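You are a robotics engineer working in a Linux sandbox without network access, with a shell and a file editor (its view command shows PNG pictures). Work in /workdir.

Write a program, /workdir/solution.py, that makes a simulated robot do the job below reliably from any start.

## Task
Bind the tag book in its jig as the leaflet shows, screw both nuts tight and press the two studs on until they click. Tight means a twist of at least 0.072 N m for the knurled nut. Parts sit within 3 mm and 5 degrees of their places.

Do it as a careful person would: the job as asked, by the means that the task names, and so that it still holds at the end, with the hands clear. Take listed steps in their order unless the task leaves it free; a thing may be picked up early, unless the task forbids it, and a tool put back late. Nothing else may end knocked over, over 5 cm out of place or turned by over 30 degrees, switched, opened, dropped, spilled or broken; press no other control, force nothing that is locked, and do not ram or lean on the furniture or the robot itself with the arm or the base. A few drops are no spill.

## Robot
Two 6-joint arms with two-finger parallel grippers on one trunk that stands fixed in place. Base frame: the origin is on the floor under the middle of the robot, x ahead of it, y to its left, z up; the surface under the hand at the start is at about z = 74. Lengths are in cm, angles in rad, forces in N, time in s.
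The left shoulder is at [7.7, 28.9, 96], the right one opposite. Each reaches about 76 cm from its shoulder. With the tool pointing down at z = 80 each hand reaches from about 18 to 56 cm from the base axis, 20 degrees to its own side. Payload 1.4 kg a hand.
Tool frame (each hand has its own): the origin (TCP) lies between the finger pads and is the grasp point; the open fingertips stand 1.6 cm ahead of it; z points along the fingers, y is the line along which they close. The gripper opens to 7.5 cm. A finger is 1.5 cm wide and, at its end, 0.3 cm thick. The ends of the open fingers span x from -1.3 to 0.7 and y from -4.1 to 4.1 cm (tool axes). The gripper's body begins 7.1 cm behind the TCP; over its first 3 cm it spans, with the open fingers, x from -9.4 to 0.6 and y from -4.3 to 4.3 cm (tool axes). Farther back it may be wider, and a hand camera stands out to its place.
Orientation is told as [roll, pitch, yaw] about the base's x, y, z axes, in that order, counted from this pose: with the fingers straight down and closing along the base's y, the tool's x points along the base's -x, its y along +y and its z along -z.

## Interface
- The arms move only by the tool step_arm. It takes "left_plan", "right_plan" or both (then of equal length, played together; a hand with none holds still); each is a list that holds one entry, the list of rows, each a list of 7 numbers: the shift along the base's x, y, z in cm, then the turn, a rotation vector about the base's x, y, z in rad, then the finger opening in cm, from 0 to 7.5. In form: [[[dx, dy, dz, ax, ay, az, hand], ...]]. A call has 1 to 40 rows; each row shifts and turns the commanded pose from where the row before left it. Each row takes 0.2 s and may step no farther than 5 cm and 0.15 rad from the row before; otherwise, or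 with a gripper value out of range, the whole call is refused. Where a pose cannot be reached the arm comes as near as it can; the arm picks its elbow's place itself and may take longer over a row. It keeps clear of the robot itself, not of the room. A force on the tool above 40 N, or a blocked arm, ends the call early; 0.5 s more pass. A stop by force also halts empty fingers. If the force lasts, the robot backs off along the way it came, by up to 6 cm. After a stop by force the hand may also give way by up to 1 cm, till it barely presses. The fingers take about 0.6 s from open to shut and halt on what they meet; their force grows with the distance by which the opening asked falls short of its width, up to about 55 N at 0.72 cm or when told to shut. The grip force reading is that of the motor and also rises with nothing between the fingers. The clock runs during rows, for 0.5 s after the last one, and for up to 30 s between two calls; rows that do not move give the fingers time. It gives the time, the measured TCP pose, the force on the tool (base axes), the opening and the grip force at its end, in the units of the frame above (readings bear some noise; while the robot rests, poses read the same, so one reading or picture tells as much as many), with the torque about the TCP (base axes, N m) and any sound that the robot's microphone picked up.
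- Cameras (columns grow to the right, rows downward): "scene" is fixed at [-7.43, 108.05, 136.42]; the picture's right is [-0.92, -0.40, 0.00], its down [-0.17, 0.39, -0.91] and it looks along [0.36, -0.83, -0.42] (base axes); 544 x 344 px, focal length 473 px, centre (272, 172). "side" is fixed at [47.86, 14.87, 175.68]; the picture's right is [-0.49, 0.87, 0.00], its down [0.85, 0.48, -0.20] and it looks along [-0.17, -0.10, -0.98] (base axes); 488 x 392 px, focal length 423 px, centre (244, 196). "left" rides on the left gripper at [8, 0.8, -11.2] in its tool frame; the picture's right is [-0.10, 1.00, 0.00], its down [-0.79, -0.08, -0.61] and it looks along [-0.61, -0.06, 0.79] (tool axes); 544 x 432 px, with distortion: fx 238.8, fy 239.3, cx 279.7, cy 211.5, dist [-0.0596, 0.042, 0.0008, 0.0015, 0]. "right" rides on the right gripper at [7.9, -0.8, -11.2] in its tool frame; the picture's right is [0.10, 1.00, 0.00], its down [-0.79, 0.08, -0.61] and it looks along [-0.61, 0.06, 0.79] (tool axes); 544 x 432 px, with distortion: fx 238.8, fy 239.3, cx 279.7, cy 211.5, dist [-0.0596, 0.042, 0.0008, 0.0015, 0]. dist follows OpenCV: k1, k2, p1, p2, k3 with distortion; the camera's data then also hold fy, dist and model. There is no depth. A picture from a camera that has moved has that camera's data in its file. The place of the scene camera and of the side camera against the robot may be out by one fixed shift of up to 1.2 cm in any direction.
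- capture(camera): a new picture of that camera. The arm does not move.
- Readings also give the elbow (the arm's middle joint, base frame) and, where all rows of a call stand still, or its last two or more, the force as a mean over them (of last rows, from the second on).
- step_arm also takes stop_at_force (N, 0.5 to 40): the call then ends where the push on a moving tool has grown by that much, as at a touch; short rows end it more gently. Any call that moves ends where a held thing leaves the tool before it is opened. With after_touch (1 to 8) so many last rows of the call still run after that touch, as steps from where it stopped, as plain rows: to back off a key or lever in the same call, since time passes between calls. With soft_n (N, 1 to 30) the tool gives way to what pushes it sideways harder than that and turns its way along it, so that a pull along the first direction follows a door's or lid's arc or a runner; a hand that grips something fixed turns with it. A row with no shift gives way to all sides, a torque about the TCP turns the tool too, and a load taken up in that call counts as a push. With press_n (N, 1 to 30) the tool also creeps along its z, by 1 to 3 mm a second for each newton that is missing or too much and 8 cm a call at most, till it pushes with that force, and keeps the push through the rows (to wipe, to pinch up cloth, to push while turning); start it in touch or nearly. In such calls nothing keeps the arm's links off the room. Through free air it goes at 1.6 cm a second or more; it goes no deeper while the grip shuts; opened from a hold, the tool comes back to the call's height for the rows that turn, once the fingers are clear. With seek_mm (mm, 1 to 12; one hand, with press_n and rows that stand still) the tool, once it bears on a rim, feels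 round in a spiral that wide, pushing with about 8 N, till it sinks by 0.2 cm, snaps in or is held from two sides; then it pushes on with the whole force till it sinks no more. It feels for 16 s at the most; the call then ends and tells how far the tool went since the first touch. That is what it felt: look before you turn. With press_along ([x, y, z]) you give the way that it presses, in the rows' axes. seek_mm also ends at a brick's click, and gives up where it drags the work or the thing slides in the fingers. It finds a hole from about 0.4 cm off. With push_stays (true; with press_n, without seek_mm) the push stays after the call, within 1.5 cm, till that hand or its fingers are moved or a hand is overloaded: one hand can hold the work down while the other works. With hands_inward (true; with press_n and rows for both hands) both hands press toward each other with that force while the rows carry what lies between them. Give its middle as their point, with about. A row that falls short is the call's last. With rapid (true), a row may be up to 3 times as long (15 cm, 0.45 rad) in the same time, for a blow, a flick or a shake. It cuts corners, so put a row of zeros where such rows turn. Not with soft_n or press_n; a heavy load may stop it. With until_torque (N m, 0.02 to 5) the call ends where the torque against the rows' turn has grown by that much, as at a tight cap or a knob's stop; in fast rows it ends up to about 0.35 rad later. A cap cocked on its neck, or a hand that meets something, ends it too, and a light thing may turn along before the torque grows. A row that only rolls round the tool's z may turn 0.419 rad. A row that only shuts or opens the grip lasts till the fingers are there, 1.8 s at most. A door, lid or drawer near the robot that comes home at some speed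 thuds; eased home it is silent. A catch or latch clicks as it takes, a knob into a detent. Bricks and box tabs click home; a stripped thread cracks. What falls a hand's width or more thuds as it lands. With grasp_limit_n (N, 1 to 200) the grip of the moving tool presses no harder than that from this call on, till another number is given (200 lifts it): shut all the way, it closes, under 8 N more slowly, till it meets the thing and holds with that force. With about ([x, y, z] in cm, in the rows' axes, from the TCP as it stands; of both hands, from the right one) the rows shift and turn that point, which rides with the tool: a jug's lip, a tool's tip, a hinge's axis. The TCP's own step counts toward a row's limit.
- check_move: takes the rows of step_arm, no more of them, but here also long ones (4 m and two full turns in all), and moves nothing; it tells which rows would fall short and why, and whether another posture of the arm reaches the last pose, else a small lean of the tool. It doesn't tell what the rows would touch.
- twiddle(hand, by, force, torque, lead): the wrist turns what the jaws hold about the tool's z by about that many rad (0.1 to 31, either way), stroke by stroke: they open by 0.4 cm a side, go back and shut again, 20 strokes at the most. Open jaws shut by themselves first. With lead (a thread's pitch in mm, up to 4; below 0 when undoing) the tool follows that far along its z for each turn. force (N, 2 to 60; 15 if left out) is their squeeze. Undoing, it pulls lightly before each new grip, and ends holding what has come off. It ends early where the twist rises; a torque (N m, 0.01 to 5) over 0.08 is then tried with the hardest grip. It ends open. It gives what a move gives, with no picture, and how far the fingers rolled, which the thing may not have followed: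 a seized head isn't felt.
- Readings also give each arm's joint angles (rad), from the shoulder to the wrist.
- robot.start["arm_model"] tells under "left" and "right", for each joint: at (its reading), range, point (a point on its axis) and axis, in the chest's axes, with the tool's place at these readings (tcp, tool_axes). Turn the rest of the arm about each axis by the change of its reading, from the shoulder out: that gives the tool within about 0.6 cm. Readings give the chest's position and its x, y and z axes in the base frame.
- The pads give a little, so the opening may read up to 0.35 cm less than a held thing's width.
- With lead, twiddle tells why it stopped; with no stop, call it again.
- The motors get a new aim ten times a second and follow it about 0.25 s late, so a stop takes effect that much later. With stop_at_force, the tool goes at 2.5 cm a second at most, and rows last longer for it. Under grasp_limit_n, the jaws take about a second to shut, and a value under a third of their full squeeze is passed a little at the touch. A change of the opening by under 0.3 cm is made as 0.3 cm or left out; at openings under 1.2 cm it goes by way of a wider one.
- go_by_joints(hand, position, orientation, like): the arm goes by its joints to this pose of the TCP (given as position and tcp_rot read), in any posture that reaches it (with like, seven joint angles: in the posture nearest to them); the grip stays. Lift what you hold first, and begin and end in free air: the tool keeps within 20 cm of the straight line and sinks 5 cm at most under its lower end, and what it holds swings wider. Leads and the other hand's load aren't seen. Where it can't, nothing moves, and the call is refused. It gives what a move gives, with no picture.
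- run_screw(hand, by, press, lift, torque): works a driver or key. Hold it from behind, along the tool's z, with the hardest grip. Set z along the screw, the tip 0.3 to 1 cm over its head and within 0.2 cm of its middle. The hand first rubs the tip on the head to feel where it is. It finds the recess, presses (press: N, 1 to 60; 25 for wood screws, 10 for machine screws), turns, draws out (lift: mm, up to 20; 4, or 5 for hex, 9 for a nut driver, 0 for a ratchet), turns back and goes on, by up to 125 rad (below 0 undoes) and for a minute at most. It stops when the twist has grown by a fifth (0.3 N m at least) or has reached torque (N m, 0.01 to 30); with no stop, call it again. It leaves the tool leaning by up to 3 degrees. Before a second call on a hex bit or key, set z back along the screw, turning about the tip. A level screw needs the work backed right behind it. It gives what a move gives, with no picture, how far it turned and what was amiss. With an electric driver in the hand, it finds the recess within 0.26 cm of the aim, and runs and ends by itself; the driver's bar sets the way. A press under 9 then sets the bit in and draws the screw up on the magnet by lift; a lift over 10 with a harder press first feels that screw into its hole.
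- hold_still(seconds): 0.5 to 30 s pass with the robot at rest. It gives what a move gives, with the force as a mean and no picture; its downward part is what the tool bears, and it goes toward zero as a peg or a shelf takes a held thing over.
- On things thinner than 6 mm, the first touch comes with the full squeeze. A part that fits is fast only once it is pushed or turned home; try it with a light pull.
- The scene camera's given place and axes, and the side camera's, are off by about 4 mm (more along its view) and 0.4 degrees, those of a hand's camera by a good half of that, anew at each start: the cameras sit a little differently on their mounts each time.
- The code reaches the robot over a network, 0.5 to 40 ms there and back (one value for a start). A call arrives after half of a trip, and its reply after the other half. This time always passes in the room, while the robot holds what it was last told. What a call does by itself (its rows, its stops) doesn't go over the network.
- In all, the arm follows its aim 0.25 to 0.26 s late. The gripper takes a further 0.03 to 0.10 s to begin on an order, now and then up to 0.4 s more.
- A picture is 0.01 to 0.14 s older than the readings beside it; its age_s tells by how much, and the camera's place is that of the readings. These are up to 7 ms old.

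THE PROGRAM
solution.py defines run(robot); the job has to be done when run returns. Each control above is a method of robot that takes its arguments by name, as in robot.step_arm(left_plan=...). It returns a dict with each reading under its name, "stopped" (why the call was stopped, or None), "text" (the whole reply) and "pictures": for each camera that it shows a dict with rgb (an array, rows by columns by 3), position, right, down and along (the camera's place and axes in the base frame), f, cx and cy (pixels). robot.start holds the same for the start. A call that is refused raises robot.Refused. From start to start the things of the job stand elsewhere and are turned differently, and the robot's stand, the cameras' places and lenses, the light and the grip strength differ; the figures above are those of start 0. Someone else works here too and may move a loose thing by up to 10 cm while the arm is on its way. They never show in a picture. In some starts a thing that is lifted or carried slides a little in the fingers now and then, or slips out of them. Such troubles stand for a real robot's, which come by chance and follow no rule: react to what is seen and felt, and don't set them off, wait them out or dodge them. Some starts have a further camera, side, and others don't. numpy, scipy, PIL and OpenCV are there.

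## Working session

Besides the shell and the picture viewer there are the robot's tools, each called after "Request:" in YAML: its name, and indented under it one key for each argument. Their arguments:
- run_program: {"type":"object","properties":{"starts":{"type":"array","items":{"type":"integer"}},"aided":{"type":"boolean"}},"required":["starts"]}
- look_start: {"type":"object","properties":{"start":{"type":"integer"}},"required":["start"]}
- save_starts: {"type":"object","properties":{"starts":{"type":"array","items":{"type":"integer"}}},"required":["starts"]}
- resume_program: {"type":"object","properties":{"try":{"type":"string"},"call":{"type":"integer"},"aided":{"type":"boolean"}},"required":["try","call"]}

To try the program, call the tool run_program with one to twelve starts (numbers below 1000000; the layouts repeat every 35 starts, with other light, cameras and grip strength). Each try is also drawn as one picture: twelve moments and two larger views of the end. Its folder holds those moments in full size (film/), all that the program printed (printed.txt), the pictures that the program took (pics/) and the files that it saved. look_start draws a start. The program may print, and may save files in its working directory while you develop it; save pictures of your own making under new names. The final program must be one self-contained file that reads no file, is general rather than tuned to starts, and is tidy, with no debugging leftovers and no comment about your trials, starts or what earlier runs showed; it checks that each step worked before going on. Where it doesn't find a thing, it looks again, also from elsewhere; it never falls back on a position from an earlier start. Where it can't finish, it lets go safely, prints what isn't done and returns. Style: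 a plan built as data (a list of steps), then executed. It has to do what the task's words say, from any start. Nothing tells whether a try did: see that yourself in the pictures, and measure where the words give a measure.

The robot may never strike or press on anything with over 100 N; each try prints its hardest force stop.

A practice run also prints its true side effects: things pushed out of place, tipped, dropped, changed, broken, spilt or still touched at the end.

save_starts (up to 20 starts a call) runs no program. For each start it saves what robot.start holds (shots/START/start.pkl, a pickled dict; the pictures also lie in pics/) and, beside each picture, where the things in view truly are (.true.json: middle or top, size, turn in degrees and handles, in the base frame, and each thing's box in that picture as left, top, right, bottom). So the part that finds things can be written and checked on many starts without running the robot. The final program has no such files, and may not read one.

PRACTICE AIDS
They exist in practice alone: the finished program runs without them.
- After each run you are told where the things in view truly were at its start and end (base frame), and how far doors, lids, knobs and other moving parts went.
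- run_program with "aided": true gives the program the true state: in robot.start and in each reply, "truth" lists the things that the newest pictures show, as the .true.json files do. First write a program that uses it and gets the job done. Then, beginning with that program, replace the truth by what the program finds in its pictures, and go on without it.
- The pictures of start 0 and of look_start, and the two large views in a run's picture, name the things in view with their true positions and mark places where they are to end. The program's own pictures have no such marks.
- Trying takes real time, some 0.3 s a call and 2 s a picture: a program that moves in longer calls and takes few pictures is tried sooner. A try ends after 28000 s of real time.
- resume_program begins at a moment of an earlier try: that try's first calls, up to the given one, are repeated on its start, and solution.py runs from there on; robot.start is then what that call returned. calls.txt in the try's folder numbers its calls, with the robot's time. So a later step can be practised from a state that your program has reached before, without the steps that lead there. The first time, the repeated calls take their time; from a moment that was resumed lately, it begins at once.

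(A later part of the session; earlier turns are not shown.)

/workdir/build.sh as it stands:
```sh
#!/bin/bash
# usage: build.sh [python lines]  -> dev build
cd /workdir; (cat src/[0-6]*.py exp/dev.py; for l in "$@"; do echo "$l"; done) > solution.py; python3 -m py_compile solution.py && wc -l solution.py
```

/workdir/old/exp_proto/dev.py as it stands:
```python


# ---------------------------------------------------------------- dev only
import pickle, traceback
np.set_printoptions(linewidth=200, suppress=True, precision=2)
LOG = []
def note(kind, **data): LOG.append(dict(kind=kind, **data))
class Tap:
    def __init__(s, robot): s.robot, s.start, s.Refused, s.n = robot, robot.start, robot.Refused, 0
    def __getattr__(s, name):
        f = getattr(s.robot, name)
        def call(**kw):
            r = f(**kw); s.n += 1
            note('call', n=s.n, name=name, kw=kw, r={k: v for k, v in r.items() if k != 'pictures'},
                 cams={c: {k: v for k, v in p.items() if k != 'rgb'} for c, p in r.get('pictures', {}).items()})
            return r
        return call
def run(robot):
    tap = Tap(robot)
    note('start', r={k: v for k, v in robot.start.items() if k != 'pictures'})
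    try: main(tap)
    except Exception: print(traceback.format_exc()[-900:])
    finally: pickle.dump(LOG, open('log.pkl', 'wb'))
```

```bash
cd /workdir; cat src/25_kinds.py src/30_picture.py; diff -r old/src040 src
```

```text
# ---------------------------------------------------------------- kinds of thing

CELL = 0.25                             # of the plan views in which things are looked for
SHADOW = np.array([0, 0, 0.7])          # how much lower a tint may be under the hand
BURNT = 248                             # a colour above this may be brighter than it shows
WOOD, WOOD_LEEWAY = (0.09, -0.225), (0.14, 0.11)        # the redness and blueness that the table can have


def tints(rgb):
    """Redness, blueness and brightness, on scales that a change of light only shifts."""
    logs = np.log(np.maximum(rgb, 0) + 8.0)
    return np.stack([logs[..., 0] - logs[..., 1], logs[..., 2] - logs[..., 1], logs.mean(-1)], -1)


def edge_field(image):
    """Which way edges run in an image, as the two parts of the doubled angle, and how strong they are."""
    x, y = (np.atleast_3d(cv2.Sobel(image.astype(np.float32), -1, *order)) / 8 for order in ((1, 0), (0, 1)))
    return np.sum([x * x - y * y, 2 * x * y, x * x + y * y], axis=-1)


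def disc(radius, y=0.0):
    return oval(0, y, 0, radius)[:, :2]


class Kind:
    """A kind of thing. Its face is an outline seen from above, less a gap. Its tint, counted from the table's,
    lies in three ranges. sure is the share of its edges that a picture must back."""

    def __init__(self, name, shape, ranges, height, width, outline=None, gap=None, sure=0.76):
        self.name, self.shape, self.height, self.width, self.sure = name, shape, height, width, sure
        self.tint, self.leeway = np.mean(ranges, axis=1), np.ptp(ranges, axis=1) / 2
        self.round = outline is None
        self.outline, self.gap = disc(width / 2) if self.round else np.array(outline), gap
        self.middle = np.r_[(self.outline.min(0) + self.outline.max(0)) / 2, 0]
        self.radius = np.linalg.norm(self.outline - self.middle[:2], axis=1).max()
        cells = np.argwhere(self.stencil(0)[0])
        self.face = np.c_[(cells - cells.max(0) / 2 - cells.min(0) / 2) * CELL + self.middle[:2], [height] * len(cells)]

    def astray(self, colours, table_tint):
        """How far the tints of pixels lie from this kind's. Burnt-out red hides some of the redness, and burnt-out
        green adds to the blueness."""
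        astray, burnt = tints(colours) - table_tint - self.tint, colours > BURNT
        astray[..., 0] += np.clip(-astray[..., 0], 0, 0.25) * (burnt[..., 0] & ~burnt[..., 1])
        astray[..., 1] -= np.clip(astray[..., 1], 0, 0.18) * burnt[..., 1]
        return astray

    def likeness(self, colours, table_tint):
        """From 0 to 1, for each pixel."""
        return np.exp(-0.5 * ((self.astray(colours, table_tint) / np.hypot(0.04, 0.65 * self.leeway)) ** 2).sum(-1))

    def stencil(self, yaw):
        """Weights for the cells of a plan view: on the face, round it and in its gap, and for its rim's edge field."""
        half = int(self.radius / CELL) + 5
        whole, gap = np.zeros((2, 2 * half + 1, 2 * half + 1), np.float32)
        for corners, image in ((self.outline, whole), (self.gap, gap)):
            if corners is not None:
                cells = (corners - self.middle[:2]) @ rotation(yaw * Z)[:2, :2].T / CELL + half
                cv2.fillPoly(image, [np.round(16 * cells[:, ::-1]).astype(np.int32)], 1, shift=4)
        narrow, wide = (cv2.getStructuringElement(cv2.MORPH_ELLIPSE, (size, size)) for size in (3, 9))
        face, band = cv2.erode(whole * (1 - gap), narrow), cv2.dilate(whole, wide) - cv2.dilate(whole, narrow)
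        *rim, strength = edge_field(cv2.GaussianBlur(whole, (0, 0), 1))
        return face / face.sum(), [off / off.sum() for off in (band, gap) if off.any()], rim / strength.sum()


def page(name, *ranges):
    return Kind(name, PAGE, ranges, SHEET, WIDTH, TAG, disc(1.1, -9.1), sure=0.8)


BINDING_JIG = Kind("jig", JIG, [(-0.24, 0.01), (0.07, 0.32), (-1.0, -0.1)], 0, 9.2, JIG.solids[0].corners,
                   np.array(TAG), sure=0.5)
SPACER_BAR = Kind("spacer bar", SPACER, [(-0.02, 0.34), (-0.17, 0.26), (-2.1, -0.3)], BAR, WIDTH,
                  SPACER.solids[0].corners, sure=0.7)
PINK_PAGE = page("pink page", (0.08, 0.36), (0.14, 0.34), (-0.7, 0.45))
CREAM_PAGE = page("cream page", (-0.18, 0.05), (-0.08, 0.13), (-0.6, 0.55))
GOLD_PAGE = page("gold page", (-0.16, 0.22), (-0.6, -0.18), (-1.0, 0.3))
FRONT_COVER = Kind("front cover", COVER, [(-0.88, -0.4), (0.04, 0.3), (-1.3, 0.1)], SHEET, WIDTH, TAG, sure=0.6)
KNURLED_NUT = Kind("nut", NUT, [(0.0, 0.24), (-0.65, -0.14), (-1.5, 0.25)], 1.14, 1.5, sure=0.7)
ROSE_STUD = Kind("rose stud", ROSE, [(0.45, 0.98), (0.04, 0.34), (-2.1, -0.5)], 0.92, 2.8, sure=0.45)
JEWEL_STUD = Kind("jewel stud", JEWEL, [(-0.45, -0.05), (0.35, 0.85), (-1.8, -0.05)], 1.1, 1.8, sure=0.45)
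PARTS = [SPACER_BAR, PINK_PAGE, CREAM_PAGE, GOLD_PAGE, FRONT_COVER, KNURLED_NUT, ROSE_STUD, JEWEL_STUD]


# ---------------------------------------------------------------- pictures

SURE, POSSIBLE = 0.7, 0.45      # shares of an outline that a picture must back
EDGE_NOISE = 0.6        # px; covers the errors that neighbouring samples share
WIDE, NARROW = (6, 5, 4, 3, 2.5, 2, 1.5, 1.5), (2.5, 2, 2, 1.5, 1.5)       # px searched for edges, round by round


def varied(pose, middle, twist):
    """A pose in the camera's frame, turned about its middle and moved along the line of sight to that."""
    moved = pose @ frame(middle) @ nudge(twist) @ frame(-middle)
    sight, there = unit(carry(pose, middle)), carry(moved, middle)
    return shifted(moved, sight * (sight @ there) - there)


def weighed(image, weights):
    return cv2.filter2D(image, -1, weights, borderType=cv2.BORDER_CONSTANT)


class Fit:
    """A shape's pose, how firmly the picture fixes it, and the share of its edge points that the picture backs."""

    def __init__(self, pose, information=np.zeros((6, 6)), backed=0.0):
        self.pose, self.information, self.backed = pose, information, backed


class Picture:
    """One picture of a hand camera."""

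    def __init__(self, data, camera=np.eye(4)):
        self.rgb, self.camera, self.table_tint = data["rgb"].astype(np.float32), camera, None
        self.height, self.width = self.rgb.shape[:2]
        self.focal = np.array([data["f"], data.get("fy", data["f"])])
        self.centre = np.array([data["cx"], data["cy"]]) - 0.5
        self.distortion = np.array(data.get("dist", np.zeros(5)), float)
        self.blind = np.zeros(self.rgb.shape[:2], np.uint8)
        smooth = cv2.GaussianBlur(self.rgb, (0, 0), 0.9)
        self.slopes = cv2.Sobel(smooth, -1, 1, 0) / 8, cv2.Sobel(smooth, -1, 0, 1) / 8

    def project(self, points):
        depth = np.maximum(points[..., 2], 0.5)
        x, y = points[..., 0] / depth, points[..., 1] / depth
        k1, k2, p1, p2, k3 = self.distortion
        r = np.minimum(x * x + y * y, 3.0)
        gain = 1 + r * (k1 + r * (k2 + r * k3))
        return self.centre + self.focal * np.stack([x * gain + 2 * p1 * x * y + p2 * (r + 2 * x * x),
                                                    y * gain + p1 * (r + 2 * y * y) + 2 * p2 * x * y], -1)

    def sample(self, pixels):
        pixels = pixels.astype(np.float32)
        return cv2.remap(self.rgb, pixels[..., 0], pixels[..., 1], cv2.INTER_CUBIC, borderMode=cv2.BORDER_REPLICATE)

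    def blank_gripper(self, mount, opening):
        """Mark the pixels that the hand's own fingers and body cover."""
        finger = np.vstack([FINGER[4:], FINGER[:4]])
        for points in [GRIPPER_BODY] + [finger_points(part, opening, side) for side in (-1, 1)
                                        for part in (finger[[0, 1, 2, 3, 4, 9, 10]],
                                                     np.vstack([FINGER[[1, 2, 8, 10]], FINGER_ROOT]))]:
            pixels = self.project(carry(inverse(mount), points))
            cv2.fillConvexPoly(self.blind, cv2.convexHull(np.round(pixels).astype(np.int32)), 1)
        self.blind = cv2.dilate(self.blind, cv2.getStructuringElement(cv2.MORPH_ELLIPSE, (7, 7)))

    def shows(self, pixels, border=4):
        column, row = np.moveaxis(np.round(pixels).astype(int), -1, 0)
        inside = (column >= border) & (column < self.width - border) & (row >= border) & (row < self.height - border)
        return inside & (self.blind[row * inside, column * inside] == 0)

    def outline(self, shape, pose, others=()):
        """The shape's visible edge points, their pixels and the normals of the edges there."""
        edges = shape.edges(inverse(pose)[:3, 3], self.focal[0])
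        points = carry(pose, edges[:, :3])
        pixels = self.project(points)
        seen = self.shows(pixels) & (points[:, 2] > 2)
        for other, its_pose in others:
            back = inverse(its_pose)
            seen &= ~other.hides(carry(back, points), back[:3, 3], 0.12)
        along = self.project(points + 0.01 * edges[:, 3:] @ pose[:3, :3].T) - pixels
        return edges[seen, :3], pixels[seen], unit(along[seen])[:, ::-1] * [1, -1]

    def align(self, shape, pose, others, reach):
        """Slide the outline over the picture; gives the pose at which it lies on the strongest edges."""
        points, pixels, normals = self.outline(shape, pose, others)
        if len(points) < 12:
            return pose
        every = max(1, len(points) // 150)
        pixels, normals = pixels[::every], normals[::every]
        shifts = np.mgrid[-reach:reach + 1, -reach:reach + 1].reshape(2, -1).T
        column, row = np.moveaxis(np.round(pixels).astype(int) + shifts[:, None], -1, 0)
        column, row = np.clip(column, 0, self.width - 1), np.clip(row, 0, self.height - 1)
        across = self.slopes[0][row, column] * normals[:, :1] + self.slopes[1][row, column] * normals[:, 1:]
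        strength = np.sqrt((across ** 2).sum(-1))
        scores = (strength / (strength + 6) * (1 - self.blind[row, column])).mean(1)
        scores *= 1 - 0.08 * (shifts ** 2).sum(1) / reach ** 2
        depth = carry(pose, points)[:, 2].mean()
        return shifted(pose, np.r_[shifts[scores.argmax()] * depth / self.focal, 0])

    def edge_offsets(self, pixels, normals, reach):
        """How far along each normal the nearest clear edge lies, and whether there is one."""
        steps = np.arange(-reach - 1, reach + 1.01, 0.5)
        track = pixels[:, None] + steps[:, None] * normals[:, None]
        aside = 0.7 * normals[:, None, ::-1] * [1, -1]
        profile = (self.sample(track) + self.sample(track + aside) + self.sample(track - aside)) / 3
        slope = np.linalg.norm(profile[:, 2:] - profile[:, :-2], axis=2)
        before, here, after = slope[:, :-2], slope[:, 1:-1], slope[:, 2:]
        steps = steps[2:-2]
        worth = (here >= before) * (here >= after) * here / (here + 12) * np.exp(-0.5 * (steps / reach) ** 2)
        best = np.arange(len(pixels)), worth.argmax(1)
        fine = 0.25 * (before[best] - after[best]) / np.minimum(before[best] - 2 * here[best] + after[best], -1e-6)
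        return steps[best[1]] + np.clip(fine, -0.5, 0.5), (worth[best] > 0) & (here[best] > 6)

    def refine(self, shape, pose, guess, spread, others, reaches):
        """Draw a pose, in the camera's frame, onto the picture's edges."""
        prior = np.diag(1 / np.square(spread))
        result = Fit(pose)
        for reach in reaches:
            points, pixels, normals = self.outline(shape, pose, others)
            if len(points) < 12:
                return Fit(pose)
            offsets, clear = self.edge_offsets(pixels, normals, reach)
            rates = np.stack([((self.project(carry(pose @ nudge(1e-4 * axis), points)) - pixels) * normals).sum(1)
                              for axis in np.eye(6)], 1) / 1e-4
            astray, step = twist_of(inverse(guess) @ pose), np.zeros(6)
            for scale in (reach / 2, reach / 4, reach / 5):
                weights = clear / (1 + ((offsets - rates @ step) / scale) ** 2) ** 2 / EDGE_NOISE ** 2
                information = rates.T @ (weights[:, None] * rates)
                step = np.linalg.solve(information + prior, rates.T @ (weights * offsets) - prior @ astray)
            pose = pose @ nudge(step)
            good = clear & (np.abs(offsets - rates @ step) < 0.6)
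            result = Fit(pose, information, good.mean())
        return result

    def fit(self, shape, expected, spread, reach, others=(), tries=12):
        """Find a shape within reach pixels of its expected pose, from up to so many first guesses.
        spread: how far the pose may be out, along and about its own axes. others: (shape, pose) of what may hide it."""
        back = inverse(self.camera)
        guess, others = back @ expected, [(other, back @ pose) for other, pose in others]
        best, dice = Fit(guess), np.random.default_rng(1)
        for count in range(tries):
            if count == 0:
                start, reaches = self.align(shape, guess, others, reach), WIDE if reach > 8 else NARROW
            elif count == 1:
                start, reaches = guess, NARROW
            elif count % 2:
                aside = np.r_[2.5 * unit(dice.normal(size=2)) * carry(best.pose, shape.middle)[2] / self.focal, 0]
                start, reaches = shifted(best.pose, aside), NARROW
            else:
                start = varied(best.pose if count % 4 else guess, shape.middle, dice.normal(size=6) * spread * 0.6)
                start, reaches = self.align(shape, start, others, min(reach, 5) if count % 4 else reach), WIDE[2:]
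            fit = self.refine(shape, start, guess, spread, others, reaches)
            best = fit if fit.backed > best.backed + 0.02 else best
            if best.backed > 0.93:
                break
        best.pose = self.camera @ best.pose
        return best

    def refit(self, shape, expected, others):
        """Fit a shape that should be close to its expected pose; in doubt, look farther and longer."""
        fit = self.fit(shape, expected, [0.5] * 3 + [0.02] * 3, 8, others)
        if fit.backed > SURE:
            return fit
        again = self.fit(shape, expected, [1.4] * 3 + [0.03] * 3, 18, others, tries=48)
        return again if again.backed > fit.backed else fit

    def colours_at(self, points):
        """The colours at a grid of points, and which of them the picture shows."""
        seen = carry(inverse(self.camera), points)
        pixels = self.project(seen)
        return self.sample(pixels), self.shows(pixels) & (seen[..., 2] > 3)

    def plan_view(self, area, height):
        """A level grid over an area (least and greatest x and y), with its colours and which of them show."""
        x, y = np.mgrid[area[0]:area[1]:CELL, area[2]:area[3]:CELL]
        points = np.stack([x, y, 0 * x + height], -1)
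        return (points, *self.colours_at(points))

    def common_tint(self, area):
        """The tint of the well-lit table. Its hue comes from pixels that are not burnt out, and its brightness
        from the blue, which burns out last."""
        _, colours, shown = self.plan_view(area, TABLE)
        colours, found = colours[shown], tints(colours[shown])
        wood = found[np.all(np.abs(found[:, :2] - WOOD) < WOOD_LEEWAY, axis=1) & (colours.max(1) < BURNT)]
        red, blue = np.median(wood[wood[:, 2] > np.median(wood[:, 2]), :2], axis=0) if len(wood) > 100 else WOOD
        lit = colours[found[:, 2] > np.median(found[:, 2])]
        return np.array([red, blue, np.log(np.median(lit[:, 2]) + 8) + (red - 2 * blue) / 3])

    def resembles(self, kind, pose, others=()):
        """Whether enough shows of the face of a thing at this pose, and it has the tint of its kind."""
        face = carry(pose, kind.face)
        colours, shown = (row[0] for row in self.colours_at(face[None]))
        for other, its_pose in others:
            back = inverse(its_pose)
            shown &= ~other.hides(carry(back, face), carry(back, self.camera[:3, 3]), 0)
        if shown.mean() < 0.3:
            return False
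        astray = np.median(kind.astray(colours[shown], self.table_tint), axis=0)
        return np.all((astray > -kind.leeway - SHADOW) & (astray < kind.leeway))

    def candidates(self, kind, area, level):
        """Poses at which a face of the kind's tint stands out, the best first. A page can be as pale as the table,
        so sheets are told by their print and by the edges along their rim."""
        points, colours, shown = self.plan_view(area, level + kind.height)
        shown = shown.astype(np.float32)
        alike = (kind.likeness(colours, self.table_tint) * shown).astype(np.float32)
        field = edge_field(tints(colours)) * cv2.erode(shown, None)
        *edges, busy = field / (field[2] + 0.001)
        best, best_yaw = np.zeros(shown.shape), np.zeros(shown.shape)
        for yaw in [0] if kind.round else np.arange(0, np.pi, 0.8 / kind.radius):
            face, surroundings, rim = kind.stencil(yaw)
            score = weighed(alike, face) / np.maximum(weighed(shown, face), 0.7)
            if kind.height == SHEET:
                score = np.sqrt(np.abs(score)) * sum(map(weighed, edges, rim)) * np.minimum(4 * weighed(busy, face), 1)
            else:
                score -= np.max([weighed(alike, off) / np.maximum(weighed(shown, off), 0.3) for off in surroundings], 0)
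            best_yaw, best = np.where(score > best, yaw, best_yaw), np.maximum(score, best)
        for _ in range(5):
            cell = np.unravel_index(best.argmax(), best.shape)
            if best[cell] < 0.15:
                return
            yield upright(points[cell] - kind.height * Z, best_yaw[cell])
            best[np.linalg.norm(points - points[cell], axis=-1) < max(2.5, 0.7 * kind.radius)] = 0

    def fit_loose(self, kind, expected, reach, others=(), tries=12):
        """Fit a thing that lies somewhere near its expected pose; backed is 0 if it has the wrong tint."""
        spread = [1.5, 1.5, 0.3, 0.003, 0.003, 0.003] if kind.round else [1.5, 1.5, 1, 0.05, 0.05, 0.12]
        fit = self.fit(kind.shape, expected, spread, reach, others, tries)
        fit.backed *= self.resembles(kind, fit.pose, others)
        return fit

    def search(self, kind, area, level, others=()):
        """The fits of all things of a kind that stand in an area at about this level, the best first."""
        fits = []
        for middle in self.candidates(kind, area, level):
            best = Fit(middle @ frame(-kind.middle), backed=POSSIBLE)
            if self.resembles(kind, best.pose, others):
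                for turn in (0,) if kind.round or kind is SPACER_BAR else (0, np.pi, np.pi):
                    pose = best.pose @ upright(kind.middle, turn) @ frame(-kind.middle)
                    best = max(best, self.fit_loose(kind, pose, 9, others, 7), key=lambda fit: fit.backed)
            fits.append(best)
        return sorted((fit for fit in fits if fit.backed > kind.sure), key=lambda fit: -fit.backed)
diff -r old/src040/25_kinds.py src/25_kinds.py
54c54
<         """Weights for the cells of a plan view: on the face, in a band round it, and two for its rim's edge field."""
---
>         """Weights for the cells of a plan view: on the face, round it and in its gap, and for its rim's edge field."""
64c64
<         return face / face.sum(), band / band.sum(), rim / strength.sum()
---
>         return face / face.sum(), [off / off.sum() for off in (band, gap) if off.any()], rim / strength.sum()
diff -r old/src040/30_picture.py src/30_picture.py
209c209
<             face, band, rim = kind.stencil(yaw)
---
>             face, surroundings, rim = kind.stencil(yaw)
214c214
<                 score -= weighed(alike, band) / np.maximum(weighed(shown, band), 0.3)
---
>                 score -= np.max([weighed(alike, off) / np.maximum(weighed(shown, off), 0.3) for off in surroundings], 0)
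```

```bash
cd /workdir; cat src/40_arm.py; cat tools/r5.py; sed -n 1,60p tools/r1.py
```

```text
# ---------------------------------------------------------------- arms

MOVING = [0, 1, 3, 4, 5, 6]                             # the joints that exist, out of the seven readings
FRICTION = np.array([6, 3.3, 13, 10, 12, 9]) * 1e-3     # how far its aim must lead a joint to move it
LOADED = np.array([0, 0.49, 0, 0, 0, 0]) * 1e-3         # and how much farther for each cm that the arm is stretched
SAG = np.array([0, -3, -2, -1, -1, 0]) * 1e-3           # the middle of that dead band
BACKLASH = np.array([27, 5, 0, 0, 5, 10]) * 1e-4        # how far a link trails its motor
SPARE = np.array([0.1, 0.14, 0.2, 0.1, 0.1, 0.1])       # kept free at the ends of each joint's range
END_STOP = 0.035                                        # the arm takes no aim nearer to those ends than this
STRAIGHT_ELBOW = 0.5                                    # beyond this the arm's own steering is unsteady
STIFFNESS = np.array([100, 100, 100, 7, 7, 7])          # N m per rad of lead
FINEST = np.array([1, 1, 1, 1, 1.2, 3]) * 1e-3          # smaller turns are left out
WRIST, LIFT_AND_WRIST = [3, 4, 5], [1, 3, 4, 5]
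LIFT = np.eye(6)[1]                                     # a turn of the shoulder that lowers the tool
GRAIN = 0.01 * np.r_[1, 1, 1, np.radians([1, 1, 1])]    # the robot rounds each row to this
OPEN = 7.5


class Interrupted(Exception):
    """A move ended early, or what was expected is not there."""


class Arm:
    """One arm, steered joint by joint so that friction and the errors of its readings can be allowed for."""

    def __init__(self, robot, side):
        self.robot, self.side = robot, side
        model = robot.start["arm_model"][side]
        chest = frame(robot.start["chest position"], np.array(robot.start["chest axes"]).T)
        self.zero, self.limits = np.array(model["at"])[MOVING], np.array(model["range"])[MOVING].T
        self.limits[0, 2] = STRAIGHT_ELBOW
        self.points = carry(chest, np.array(model["point"])[MOVING])
        self.axes = unit(np.array(model["axis"])[MOVING] @ chest[:3, :3].T)
        self.rest = chest @ frame(model["tcp"], Rotation.from_matrix(np.array(model["tool_axes"]).T).as_matrix())
        self.offsets = np.zeros(6)                          # true joint angles less their readings
        self.shift = np.zeros(3)                            # what is then left of the error in the tool's place
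        self.links = np.array(robot.start[side + "_joint angles"])[MOVING]      # the readings, less backlash
        self.wear = np.ones(6)                              # each joint's friction as a share of the usual
        self.clicks = 0
        self.read(robot.start)
        self.aim, self.grip = self.joints.copy(), OPEN
        self.owed = np.zeros(6)                             # what rounding has left out of the rows so far
        self.rubbing = 0.8                                  # N

    def forward(self, angles, rates=False):
        link, axes, points = frame(self.shift), [], []
        for axis, point, angle in zip(self.axes, self.points, angles - self.zero):
            axes.append(link[:3, :3] @ axis)
            points.append(carry(link, point))
            turn = rotation(angle * axis)
            link = link @ frame(point - turn @ point, turn)
        pose = link @ self.rest
        return (pose, np.vstack([np.cross(axes, pose[:3, 3] - points).T, np.transpose(axes)])) if rates else pose

    def solve(self, pose, near=None):
        """The joint angles that come nearest to a pose. Out of reach, the tool's tilt gives way first."""
        angles = np.array([self.zero[0], 0.8, 1.2, 1.0, 1.57, 0.0] if near is None else near)
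        least, greatest = self.limits + self.offsets + np.outer([1, -1], SPARE / 2)
        weights = np.array([1, 1, 1, 7, 7, 16])
        for _ in range(50):
            reached, rates = self.forward(angles, True)
            error, rates = difference(pose, reached) * weights, rates * weights[:, None]
            rates = rates * np.where(rates.T @ error > 0, angles < greatest, angles > least)
            step = np.linalg.solve(rates.T @ rates + (0.05 + 12 * np.linalg.norm(error)) * np.eye(6), rates.T @ error)
            angles = np.clip(angles + step, least, greatest)
            if np.abs(step).max() < 1e-4:
                break
        return angles

    def room(self, *poses):
        """The least angle that any joint has to spare at these poses; under -0.1 the tool falls short of one."""
        least, angles = np.inf, None
        for pose in poses:
            angles = self.solve(pose, angles)
            read, miss = angles - self.offsets, np.linalg.norm(difference(pose, self.forward(angles)))
            spare = np.minimum(read - self.limits[0], self.limits[1] - read) - SPARE
            least = min(least, spare.min() if miss < 0.005 else -0.1 - miss)
        return least

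    def read(self, reply):
        """Take in a reply; its pose sharpens its coarse joint readings."""
        pose = frame(reply[self.side + "_position"] + self.shift,
                     Rotation.from_euler("xyz", reply[self.side + "_tcp_rot"]).as_matrix() @ DOWN)
        coarse = np.array(reply[self.side + "_joint angles"])[MOVING]
        reached, rates = self.forward(coarse, True)
        weights = np.array([0.1, 0.1, 0.1, 1, 1, 1])
        rates, error = rates * weights[:, None], difference(pose, reached) * weights
        self.joints = coarse + np.linalg.solve(rates.T @ rates + np.eye(6), rates.T @ error)
        self.links = np.clip(self.links, self.joints - BACKLASH, self.joints + BACKLASH)
        self.reply, self.opening = reply, reply[self.side + "_opening"]
        self.clicks += any(sound in str(reply.get("heard")) for sound in ("snap", "click"))

    @property
    def angles(self):
        return self.links + self.offsets

    @property
    def pose(self):
        return self.forward(self.angles)

    @property
    def twist(self):
        """The torque with which the arm turns the tool clockwise, as seen from above."""
        return self.reply[self.side + "_ft_torque"][2]

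    def friction(self, angles):
        return self.wear * (FRICTION + LOADED * abs(self.forward(angles, True)[1][2, 1]))

    def send(self, aims, grip=None, still=1, **options):
        """Command these motor angles one row after the other."""
        self.grip = self.grip if grip is None else grip
        aims = [np.clip(aim, self.limits[0] + END_STOP, self.limits[1] - END_STOP) for aim in aims]
        poses, rows = [self.forward(aim) for aim in [self.aim, *aims]], []
        for before, after in zip(poses, poses[1:]):
            step = difference(after, before) + self.owed
            count = int(max(np.linalg.norm(step[:3]) / 4.9, np.linalg.norm(step[3:]) / 0.147)) + 1
            row = (step / count / GRAIN).round() * GRAIN
            self.owed = step - count * row
            rows += [[*row.tolist(), self.grip]] * count
        rows += [[0, 0, 0, 0, 0, 0, self.grip]] * still
        self.aim = aims[-1] if aims else self.aim
        for first in range(0, len(rows), 40):
            self.read(self.robot.step_arm(**{self.side + "_plan": [rows[first:first + 40]]}, **options))
            if self.reply["stopped"]:
                self.aim, self.owed = self.joints, np.zeros(6)
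                raise Interrupted(f"the {self.side} arm stopped: {self.reply['stopped']}")

    def follow(self, path, grip=None, still=1, free=True, force=np.zeros(3), **options):
        """Lead the joints through these true angles. A long move in free air also teaches their friction."""
        began, way, aims = self.joints, np.zeros(6), []
        last = self.angles
        for angles in path:
            moves = np.abs(angles - last) > 4e-4
            way, last = np.where(moves, np.sign(angles - last), way), np.where(moves, angles, last)
            lead = SAG + way * (self.friction(angles) + BACKLASH) + self.leads_for(force, angles)
            aims.append(np.where(way, angles - self.offsets + lead, self.aim))
        self.send(aims, grip, still, **options)
        shown = self.wear * (self.aim - self.joints - SAG) * way / self.friction(self.angles)
        self.wear += 0.08 * (np.clip(shown, 0.5, 1.5) - self.wear) * (way * (self.joints - began) > 0.02) * free

    def reach(self, pose, near=None):
        angles = self.solve(pose, near)
        if np.linalg.norm(difference(pose, self.forward(angles))[:3]) > 2:
            raise Interrupted(f"the {self.side} arm cannot reach {pose[:3, 3].round()}")
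        return angles

    def shares(self, pose, turn, speed):
        """Shares of the way for each row of a move that starts and ends gently."""
        distance = np.linalg.norm(pose[:3, 3] - self.pose[:3, 3])
        count = int(1.5 * max(distance / speed, turn / 0.13)) + 2
        return (1 - np.cos(np.linspace(0, np.pi, count + 1)[1:])) / 2

    def slide(self, pose, speed=1.5, **options):
        """Move the tool along a straight line."""
        began, path = self.pose, [self.angles]
        for share in self.shares(pose, np.linalg.norm(difference(pose, began)[3:]), speed):
            path.append(self.reach(between(began, pose, share), path[-1]))
        self.follow(path[1:], **options)

    def swing(self, pose, speed=4.0, **options):
        """Move far by the joints, while the tool's height changes evenly."""
        first, last, path = self.angles, self.reach(pose), []
        low, high = self.pose[2, 3], pose[2, 3]
        for share in self.shares(pose, np.abs(last - first).max(), speed):
            angles = first + share * (last - first)
            passed = self.forward(angles)
            path.append(self.solve(shifted(passed, (low + share * (high - low) - passed[2, 3]) * Z), angles))
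        self.follow(path, **options)
        if np.abs(self.aim - self.joints).max() > 0.09:
            self.aim = self.joints + SAG
            raise Interrupted(f"the {self.side} arm has not followed its aim")

    def fine_steps(self, pose, joints, height):
        """The turns of these joints that best take the tool to a pose; its tilt gives way."""
        weights = np.array([1, 1, height, 0.5, 0.5, 5])
        reached, rates = self.forward(self.angles, True)
        steps = np.zeros(6)
        steps[joints] = np.linalg.lstsq((rates * weights[:, None])[:, joints], difference(pose, reached) * weights,
                                        rcond=None)[0]
        return steps

    def step_by(self, steps):
        """One short step of the joints. Each is first loaded almost to where it starts to move."""
        steps = steps * (np.abs(steps) > FINEST)
        way = np.sign(steps)
        loaded = (self.aim - self.joints - SAG) * way
        primed = self.aim + way * np.maximum(0, 0.8 * self.friction(self.angles) - loaded)
        self.send([(self.aim + primed) / 2, primed, primed + 0.4 * steps, primed + 0.8 * steps], still=2)

    def settle(self, pose, within=0.05, height=0.1, tries=8):
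        """Creep up on a pose with the joints that move most finely."""
        for _ in range(tries):
            error = difference(pose, self.pose)
            level = abs(error[2]) < height
            if level and np.linalg.norm(error[[0, 1, 5]] * [1, 1, 4]) < within:
                return
            self.step_by(self.fine_steps(pose, WRIST, 0) if level else self.fine_steps(pose, LIFT_AND_WRIST, 0.5))

    def leads_for(self, force, angles):
        """How far their aims must lead the joints for the tool to push with this force."""
        return self.forward(angles, True)[1][:3].T @ force / 100 / STIFFNESS

    def bearing(self, pose, force):
        """Aims that press down with this force and draw the wrist toward the upright line through the pose."""
        lead = SAG + LIFT * self.friction(self.angles) + self.leads_for(force, self.angles)
        return self.joints + lead + self.fine_steps(pose, WRIST, 0)

    def bear(self, pose, force):
        aim = self.bearing(pose, force)
        self.send([(self.aim + aim) / 2, aim], still=2)

    def rub(self, pose, heading, push):
        """Bear down and rub once to and fro across the line through the pose; adapts the force to the swing."""
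        middle, way = self.bearing(pose, -push * Z), np.array([np.cos(heading), np.sin(heading), 0])
        stroke = self.leads_for(self.rubbing * way, self.angles) * [0, 0, 0, 1, 1, 1]
        stroke += self.friction(self.angles) * np.tanh(stroke / 0.007)
        self.send([middle + share * stroke for share in (0.5, 1, 1, 0, -0.5, -1, -1, 0)])
        swing = difference(pose, self.pose)[:3] @ way
        self.rubbing = np.clip(self.rubbing + 1.2 * (0.15 - max(swing, 0)), 0.3, 2)

    def relax(self):
        """Take the load off all joints."""
        self.send([self.joints + SAG], still=0)

    def landing(self, height):
        """Where the tool comes to this height if the lifting joint alone moves."""
        reached, rates = self.forward(self.angles, True)
        return self.forward(self.angles + LIFT * (height - reached[2, 3]) / rates[2, 1])

    def take_aim(self, pose, within=0.035, tries=10):
        """Turn the wrist till the lifting joint alone would land the tool on a pose."""
        for count in range(tries):
            miss = np.linalg.norm(difference(pose, self.landing(pose[2, 3]))[[0, 1, 5]] * [1, 1, 2])
            if miss < within * (1 + count / tries):
                return
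            self.step_by(self.fine_steps(pose, LIFT_AND_WRIST, 1) * [0, 0, 0, 1, 1, 1])

    def hoist(self, height):
        """Raise or lower the tool by the lifting joint alone; the other joints rest on their friction."""
        reached, rates = self.forward(self.angles, True)
        step = (height - reached[2, 3]) / rates[2, 1]
        loaded = self.joints + SAG + LIFT * np.sign(step) * self.friction(self.angles)
        shares = np.linspace(0, 1, 2 + int(abs(step) / 0.003))
        self.send([loaded + LIFT * share * step for share in shares], still=2)
from r1 import *
a=caps('040:1013')
for c,f in [a[i] for i in (0,1,2,6,10,11)]:
    d=pic(f); P=Picture(d,campose(d)); P.blank_gripper(mount('right'),7.5); P.table_tint=P.common_tint((28,64,-48,48)); K=BINDING_JIG
    print(f.split('/')[-1],'tint',P.table_tint)
    for m in P.candidates(K,(25,75,-35,35),PLATE):
        pose=m@frame(-K.middle); col,sh=(r[0] for r in P.colours_at(carry(pose,K.face)[None]))
        print('   cand',m[:2,3],'%.0f'%np.degrees(yaw_of(m)),P.resembles(K,pose),np.median(K.astray(col[sh],P.table_tint),axis=0),K.leeway)
    print('   found',[(carry(x.pose,K.middle),round(x.backed,2)) for x in P.search(K,(25,75,-35,35),PLATE)])
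from lib import *
def pic(f):
    d=json.load(open(f.replace('.png','.json'))); d['rgb']=cv2.imread(f)[:,:,::-1].copy(); return d
def caps(run):
    d=folder(run); c=[l.split() for l in open(d+'calls.txt') if l.split()[-1:]==['capture']]
    fs=sorted((f for f in glob.glob(d+'pics/*.png') if not f.split('/')[-1].startswith('000')),key=lambda f:int(f.split('/')[-1].split('_')[0]))
    return list(zip(c,fs[len(fs)-len(c):]))
S=start(3)
def mount(side): return inverse(toolpose(S,side))@campose(S['pictures'][side])
def tint(run,side):
    f=[f for c,f in caps(run) if side in f.split('/')[-1]][0]; d=pic(f); P=Picture(d,campose(d)); P.blank_gripper(mount(side),7.5); return P.common_tint((28,64,-48,48))
STACK=[(SPACER,0.4),(PAGE,1.2),(SPACER,1.5),(PAGE,2.3),(SPACER,2.6),(PAGE,3.4),(SPACER,3.7),(COVER,4.5)]
def scene(run,f,xy,n=8):
    side='left' if 'left' in f.split('/')[-1] else 'right'; d=pic(f); P=Picture(d,campose(d)); P.blank_gripper(mount(side),7.5); P.table_tint=tint(run,side)
    jig=upright([xy[0],xy[1]+5.3,PLATE]); book=lambda j:[(s,j@frame(z*Z)) for s,z in STACK[:n]]
    best=None
    for k in range(3):
        fit=P.fit(JIG,jig,[2,2,2,.08,.08,.08],30 if k==0 else 8,book(jig),tries=40); jig=fit.pose
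    return P,fit,book
if __name__=='__main__':
  for run,name,xy in (('039:1010','806_right',(47,1)),('039:1010','812_right',(47,1)),('039:1007','922_right',(52,-9))):
    P,fit,book=scene(run,folder(run)+'pics/'+name+'.png',xy); print(run,name,'jig %.2f'%fit.backed,'tint',P.table_tint)
    seat=frame([0,TIP_PIN,CLOSED+SHEET]); kind=JEWEL_STUD
    for h in (0,.3,.6):
        f=P.fit(JEWEL,fit.pose@shifted(seat,h*Z),[.1,.1,.4,.002,.002,.002],2,[(JIG,fit.pose)],tries=2)
        col,sh=(r[0] for r in P.colours_at(carry(f.pose,kind.face)[None]))
        print('  ',h,'%.2f'%f.backed,(inverse(fit.pose@seat)@f.pose)[:3,3],P.resembles(kind,f.pose),np.median(kind.astray(col[sh],P.table_tint),axis=0),kind.leeway,sh.mean())
```

```bash
cd /workdir; ./build.sh >/dev/null 2>&1; cd tools; sed -n 1,25p lib.py; time python3 r5.py
```

```text
import glob,pickle,json,sys
import os
for f in sorted(glob.glob(os.environ.get('SRC','/workdir/src')+'/[0-8]*.py')): exec(compile(open(f).read(),f,'exec'))
np.set_printoptions(linewidth=200,suppress=True,precision=3)
def start(s): return pickle.load(open(f'/workdir/shots/{s}/start.pkl','rb'))
def truth(s):
    T={}
    for f in glob.glob(f'/workdir/shots/{s}/pics/*.true.json'):
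        for t in json.load(open(f))['things']: T[(t['name'],tuple(t['centre']))]=t
    return list(T.values())
def campose(p): return frame(p['position'],Rotation.from_matrix(np.array([p['right'],p['down'],p['along']]).T).as_matrix())
def toolpose(r,h): return frame(r[h+'_position'],Rotation.from_euler('xyz',r[h+'_tcp_rot']).as_matrix()@DOWN)
def overlay(pic,items,box=None,s=4):
    box=box or (0,0,pic.width,pic.height)
    im=pic.rgb.copy(); im[pic.blind>0]+=[25,0,0]
    im=cv2.resize(np.clip(im,0,255).astype(np.uint8)[box[1]:box[3],box[0]:box[2],::-1],None,fx=s,fy=s,interpolation=cv2.INTER_CUBIC)
    for k,it in enumerate(items):
        uv=it if isinstance(it,np.ndarray) else pic.outline(*it)[1]
        for u in uv: cv2.circle(im,tuple(np.round((u-box[:2]+0.5)*s-0.5).astype(int).tolist()),1,[(0,255,0),(255,0,255),(255,255,0),(0,0,255)][k%4],-1)
    return im
def grid(ims,cols,out):
    H=max(i.shape[0] for i in ims);W=max(i.shape[1] for i in ims)
    ims=[cv2.copyMakeBorder(i,0,H-i.shape[0],0,W-i.shape[1],0) for i in ims]
    while len(ims)%cols: ims.append(ims[0]*0)
    cv2.imwrite(out,np.vstack([np.hstack(ims[i:i+cols]) for i in range(0,len(ims),cols)]))
005_right.png tint [ 0.059 -0.168  5.184]
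   cand [57.5  26.75] 5 True [ 0.051 -0.033  0.161] [0.125 0.125 0.45 ]
   cand [55.  -0.5] 0 True [ 0.025 -0.027  0.185] [0.125 0.125 0.45 ]
   cand [ 56.75 -19.25] 83 True [ 0.014 -0.033  0.255] [0.125 0.125 0.45 ]
   cand [39.75 27.75] 10 True [ 0.047 -0.055  0.375] [0.125 0.125 0.45 ]
   cand [46.75 24.75] 5 True [ 0.041 -0.055  0.255] [0.125 0.125 0.45 ]
   found [(array([54.192, -0.854, 77.698]), np.float64(0.96)), (array([47.957, 25.937, 74.633]), np.float64(0.54))]
007_right.png tint [ 0.061 -0.171  5.148]
   cand [61. 23.] 102 True [ 0.035 -0.033  0.232] [0.125 0.125 0.45 ]
   cand [ 43.75 -18.  ] 83 True [ 0.019 -0.034  0.217] [0.125 0.125 0.45 ]
   cand [50.75 24.25] 10 True [ 0.044 -0.05   0.153] [0.125 0.125 0.45 ]
   cand [ 56.75 -20.25] 83 True [ 0.012 -0.026  0.306] [0.125 0.125 0.45 ]
   cand [59.25  2.5 ] 88 False [ 0.092 -0.18   0.277] [0.125 0.125 0.45 ]
   found [(array([49.733, 22.2  , 77.456]), np.float64(0.52))]
010_right.png tint [ 0.057 -0.169  5.181]
   cand [55.25  0.25] 0 True [ 0.025 -0.026  0.155] [0.125 0.125 0.45 ]
   cand [51.5 26.5] 0 True [ 0.061 -0.084  0.152] [0.125 0.125 0.45 ]
   cand [ 56.  -19.5] 73 True [ 0.014 -0.034  0.161] [0.125 0.125 0.45 ]
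   cand [58.5  27.25] 5 True [ 0.05  -0.024  0.129] [0.125 0.125 0.45 ]
   cand [40.25 29.  ] 10 False [ 0.091 -0.178  0.504] [0.125 0.125 0.45 ]
   found [(array([53.512,  0.067, 78.001]), np.float64(0.98)), (array([59.188, 28.183, 75.083]), np.float64(0.55)), (array([50.692, 26.367, 75.928]), np.float64(0.51))]
021_right.png tint [ 0.062 -0.171  5.186]
   cand [47.5  19.75] 98 True [ 0.033 -0.04   0.168] [0.125 0.125 0.45 ]
   cand [ 44.  -18.5] 78 True [ 0.013 -0.031  0.155] [0.125 0.125 0.45 ]
   cand [61.25 22.25] 102 True [ 0.034 -0.032  0.221] [0.125 0.125 0.45 ]
   cand [ 57.   -20.75] 83 True [ 0.01  -0.025  0.275] [0.125 0.125 0.45 ]
   cand [ 37.5  -20.75] 171 True [ 0.015 -0.032  0.102] [0.125 0.125 0.45 ]
   found [(array([ 37.506, -20.753,  75.927]), np.float64(0.64)), (array([46.813, 17.995, 76.31 ]), np.float64(0.57)), (array([ 44.41 , -18.306,  75.335]), np.float64(0.56))]
031_right.png tint [ 0.058 -0.167  5.175]
   cand [58.25 26.75] 5 True [ 0.053 -0.033  0.143] [0.125 0.125 0.45 ]
   cand [ 56.5  -19.75] 78 True [ 0.016 -0.034  0.195] [0.125 0.125 0.45 ]
   cand [55.5 -0.5] 0 True [ 0.027 -0.026  0.18 ] [0.125 0.125 0.45 ]
   cand [47.5  24.75] 5 True [ 0.044 -0.058  0.244] [0.125 0.125 0.45 ]
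   cand [55.25 15.  ] 98 True [ 0.06  -0.064  0.189] [0.125 0.125 0.45 ]
   found [(array([54.753, -0.691, 76.968]), np.float64(0.73)), (array([48.477, 26.03 , 74.755]), np.float64(0.58)), (array([ 56.686, -19.696,  74.965]), np.float64(0.5))]
038_right.png tint [ 0.059 -0.168  5.144]
   cand [57.75 26.5 ] 5 True [ 0.051 -0.031  0.151] [0.125 0.125 0.45 ]
   cand [ 56.5  -19.25] 83 True [ 0.016 -0.032  0.26 ] [0.125 0.125 0.45 ]
   cand [55.  -0.5] 0 True [ 0.027 -0.039  0.178] [0.125 0.125 0.45 ]
   cand [40.   27.75] 10 True [ 0.043 -0.059  0.374] [0.125 0.125 0.45 ]
   cand [47.  24.5] 5 True [ 0.04  -0.06   0.249] [0.125 0.125 0.45 ]
   found [(array([54.26 , -1.044, 77.675]), np.float64(0.97)), (array([48.327, 26.08 , 74.289]), np.float64(0.53)), (array([ 56.828, -19.565,  75.328]), np.float64(0.5))]
real	0m16.325s
user	0m16.402s
sys	0m0.084s
```

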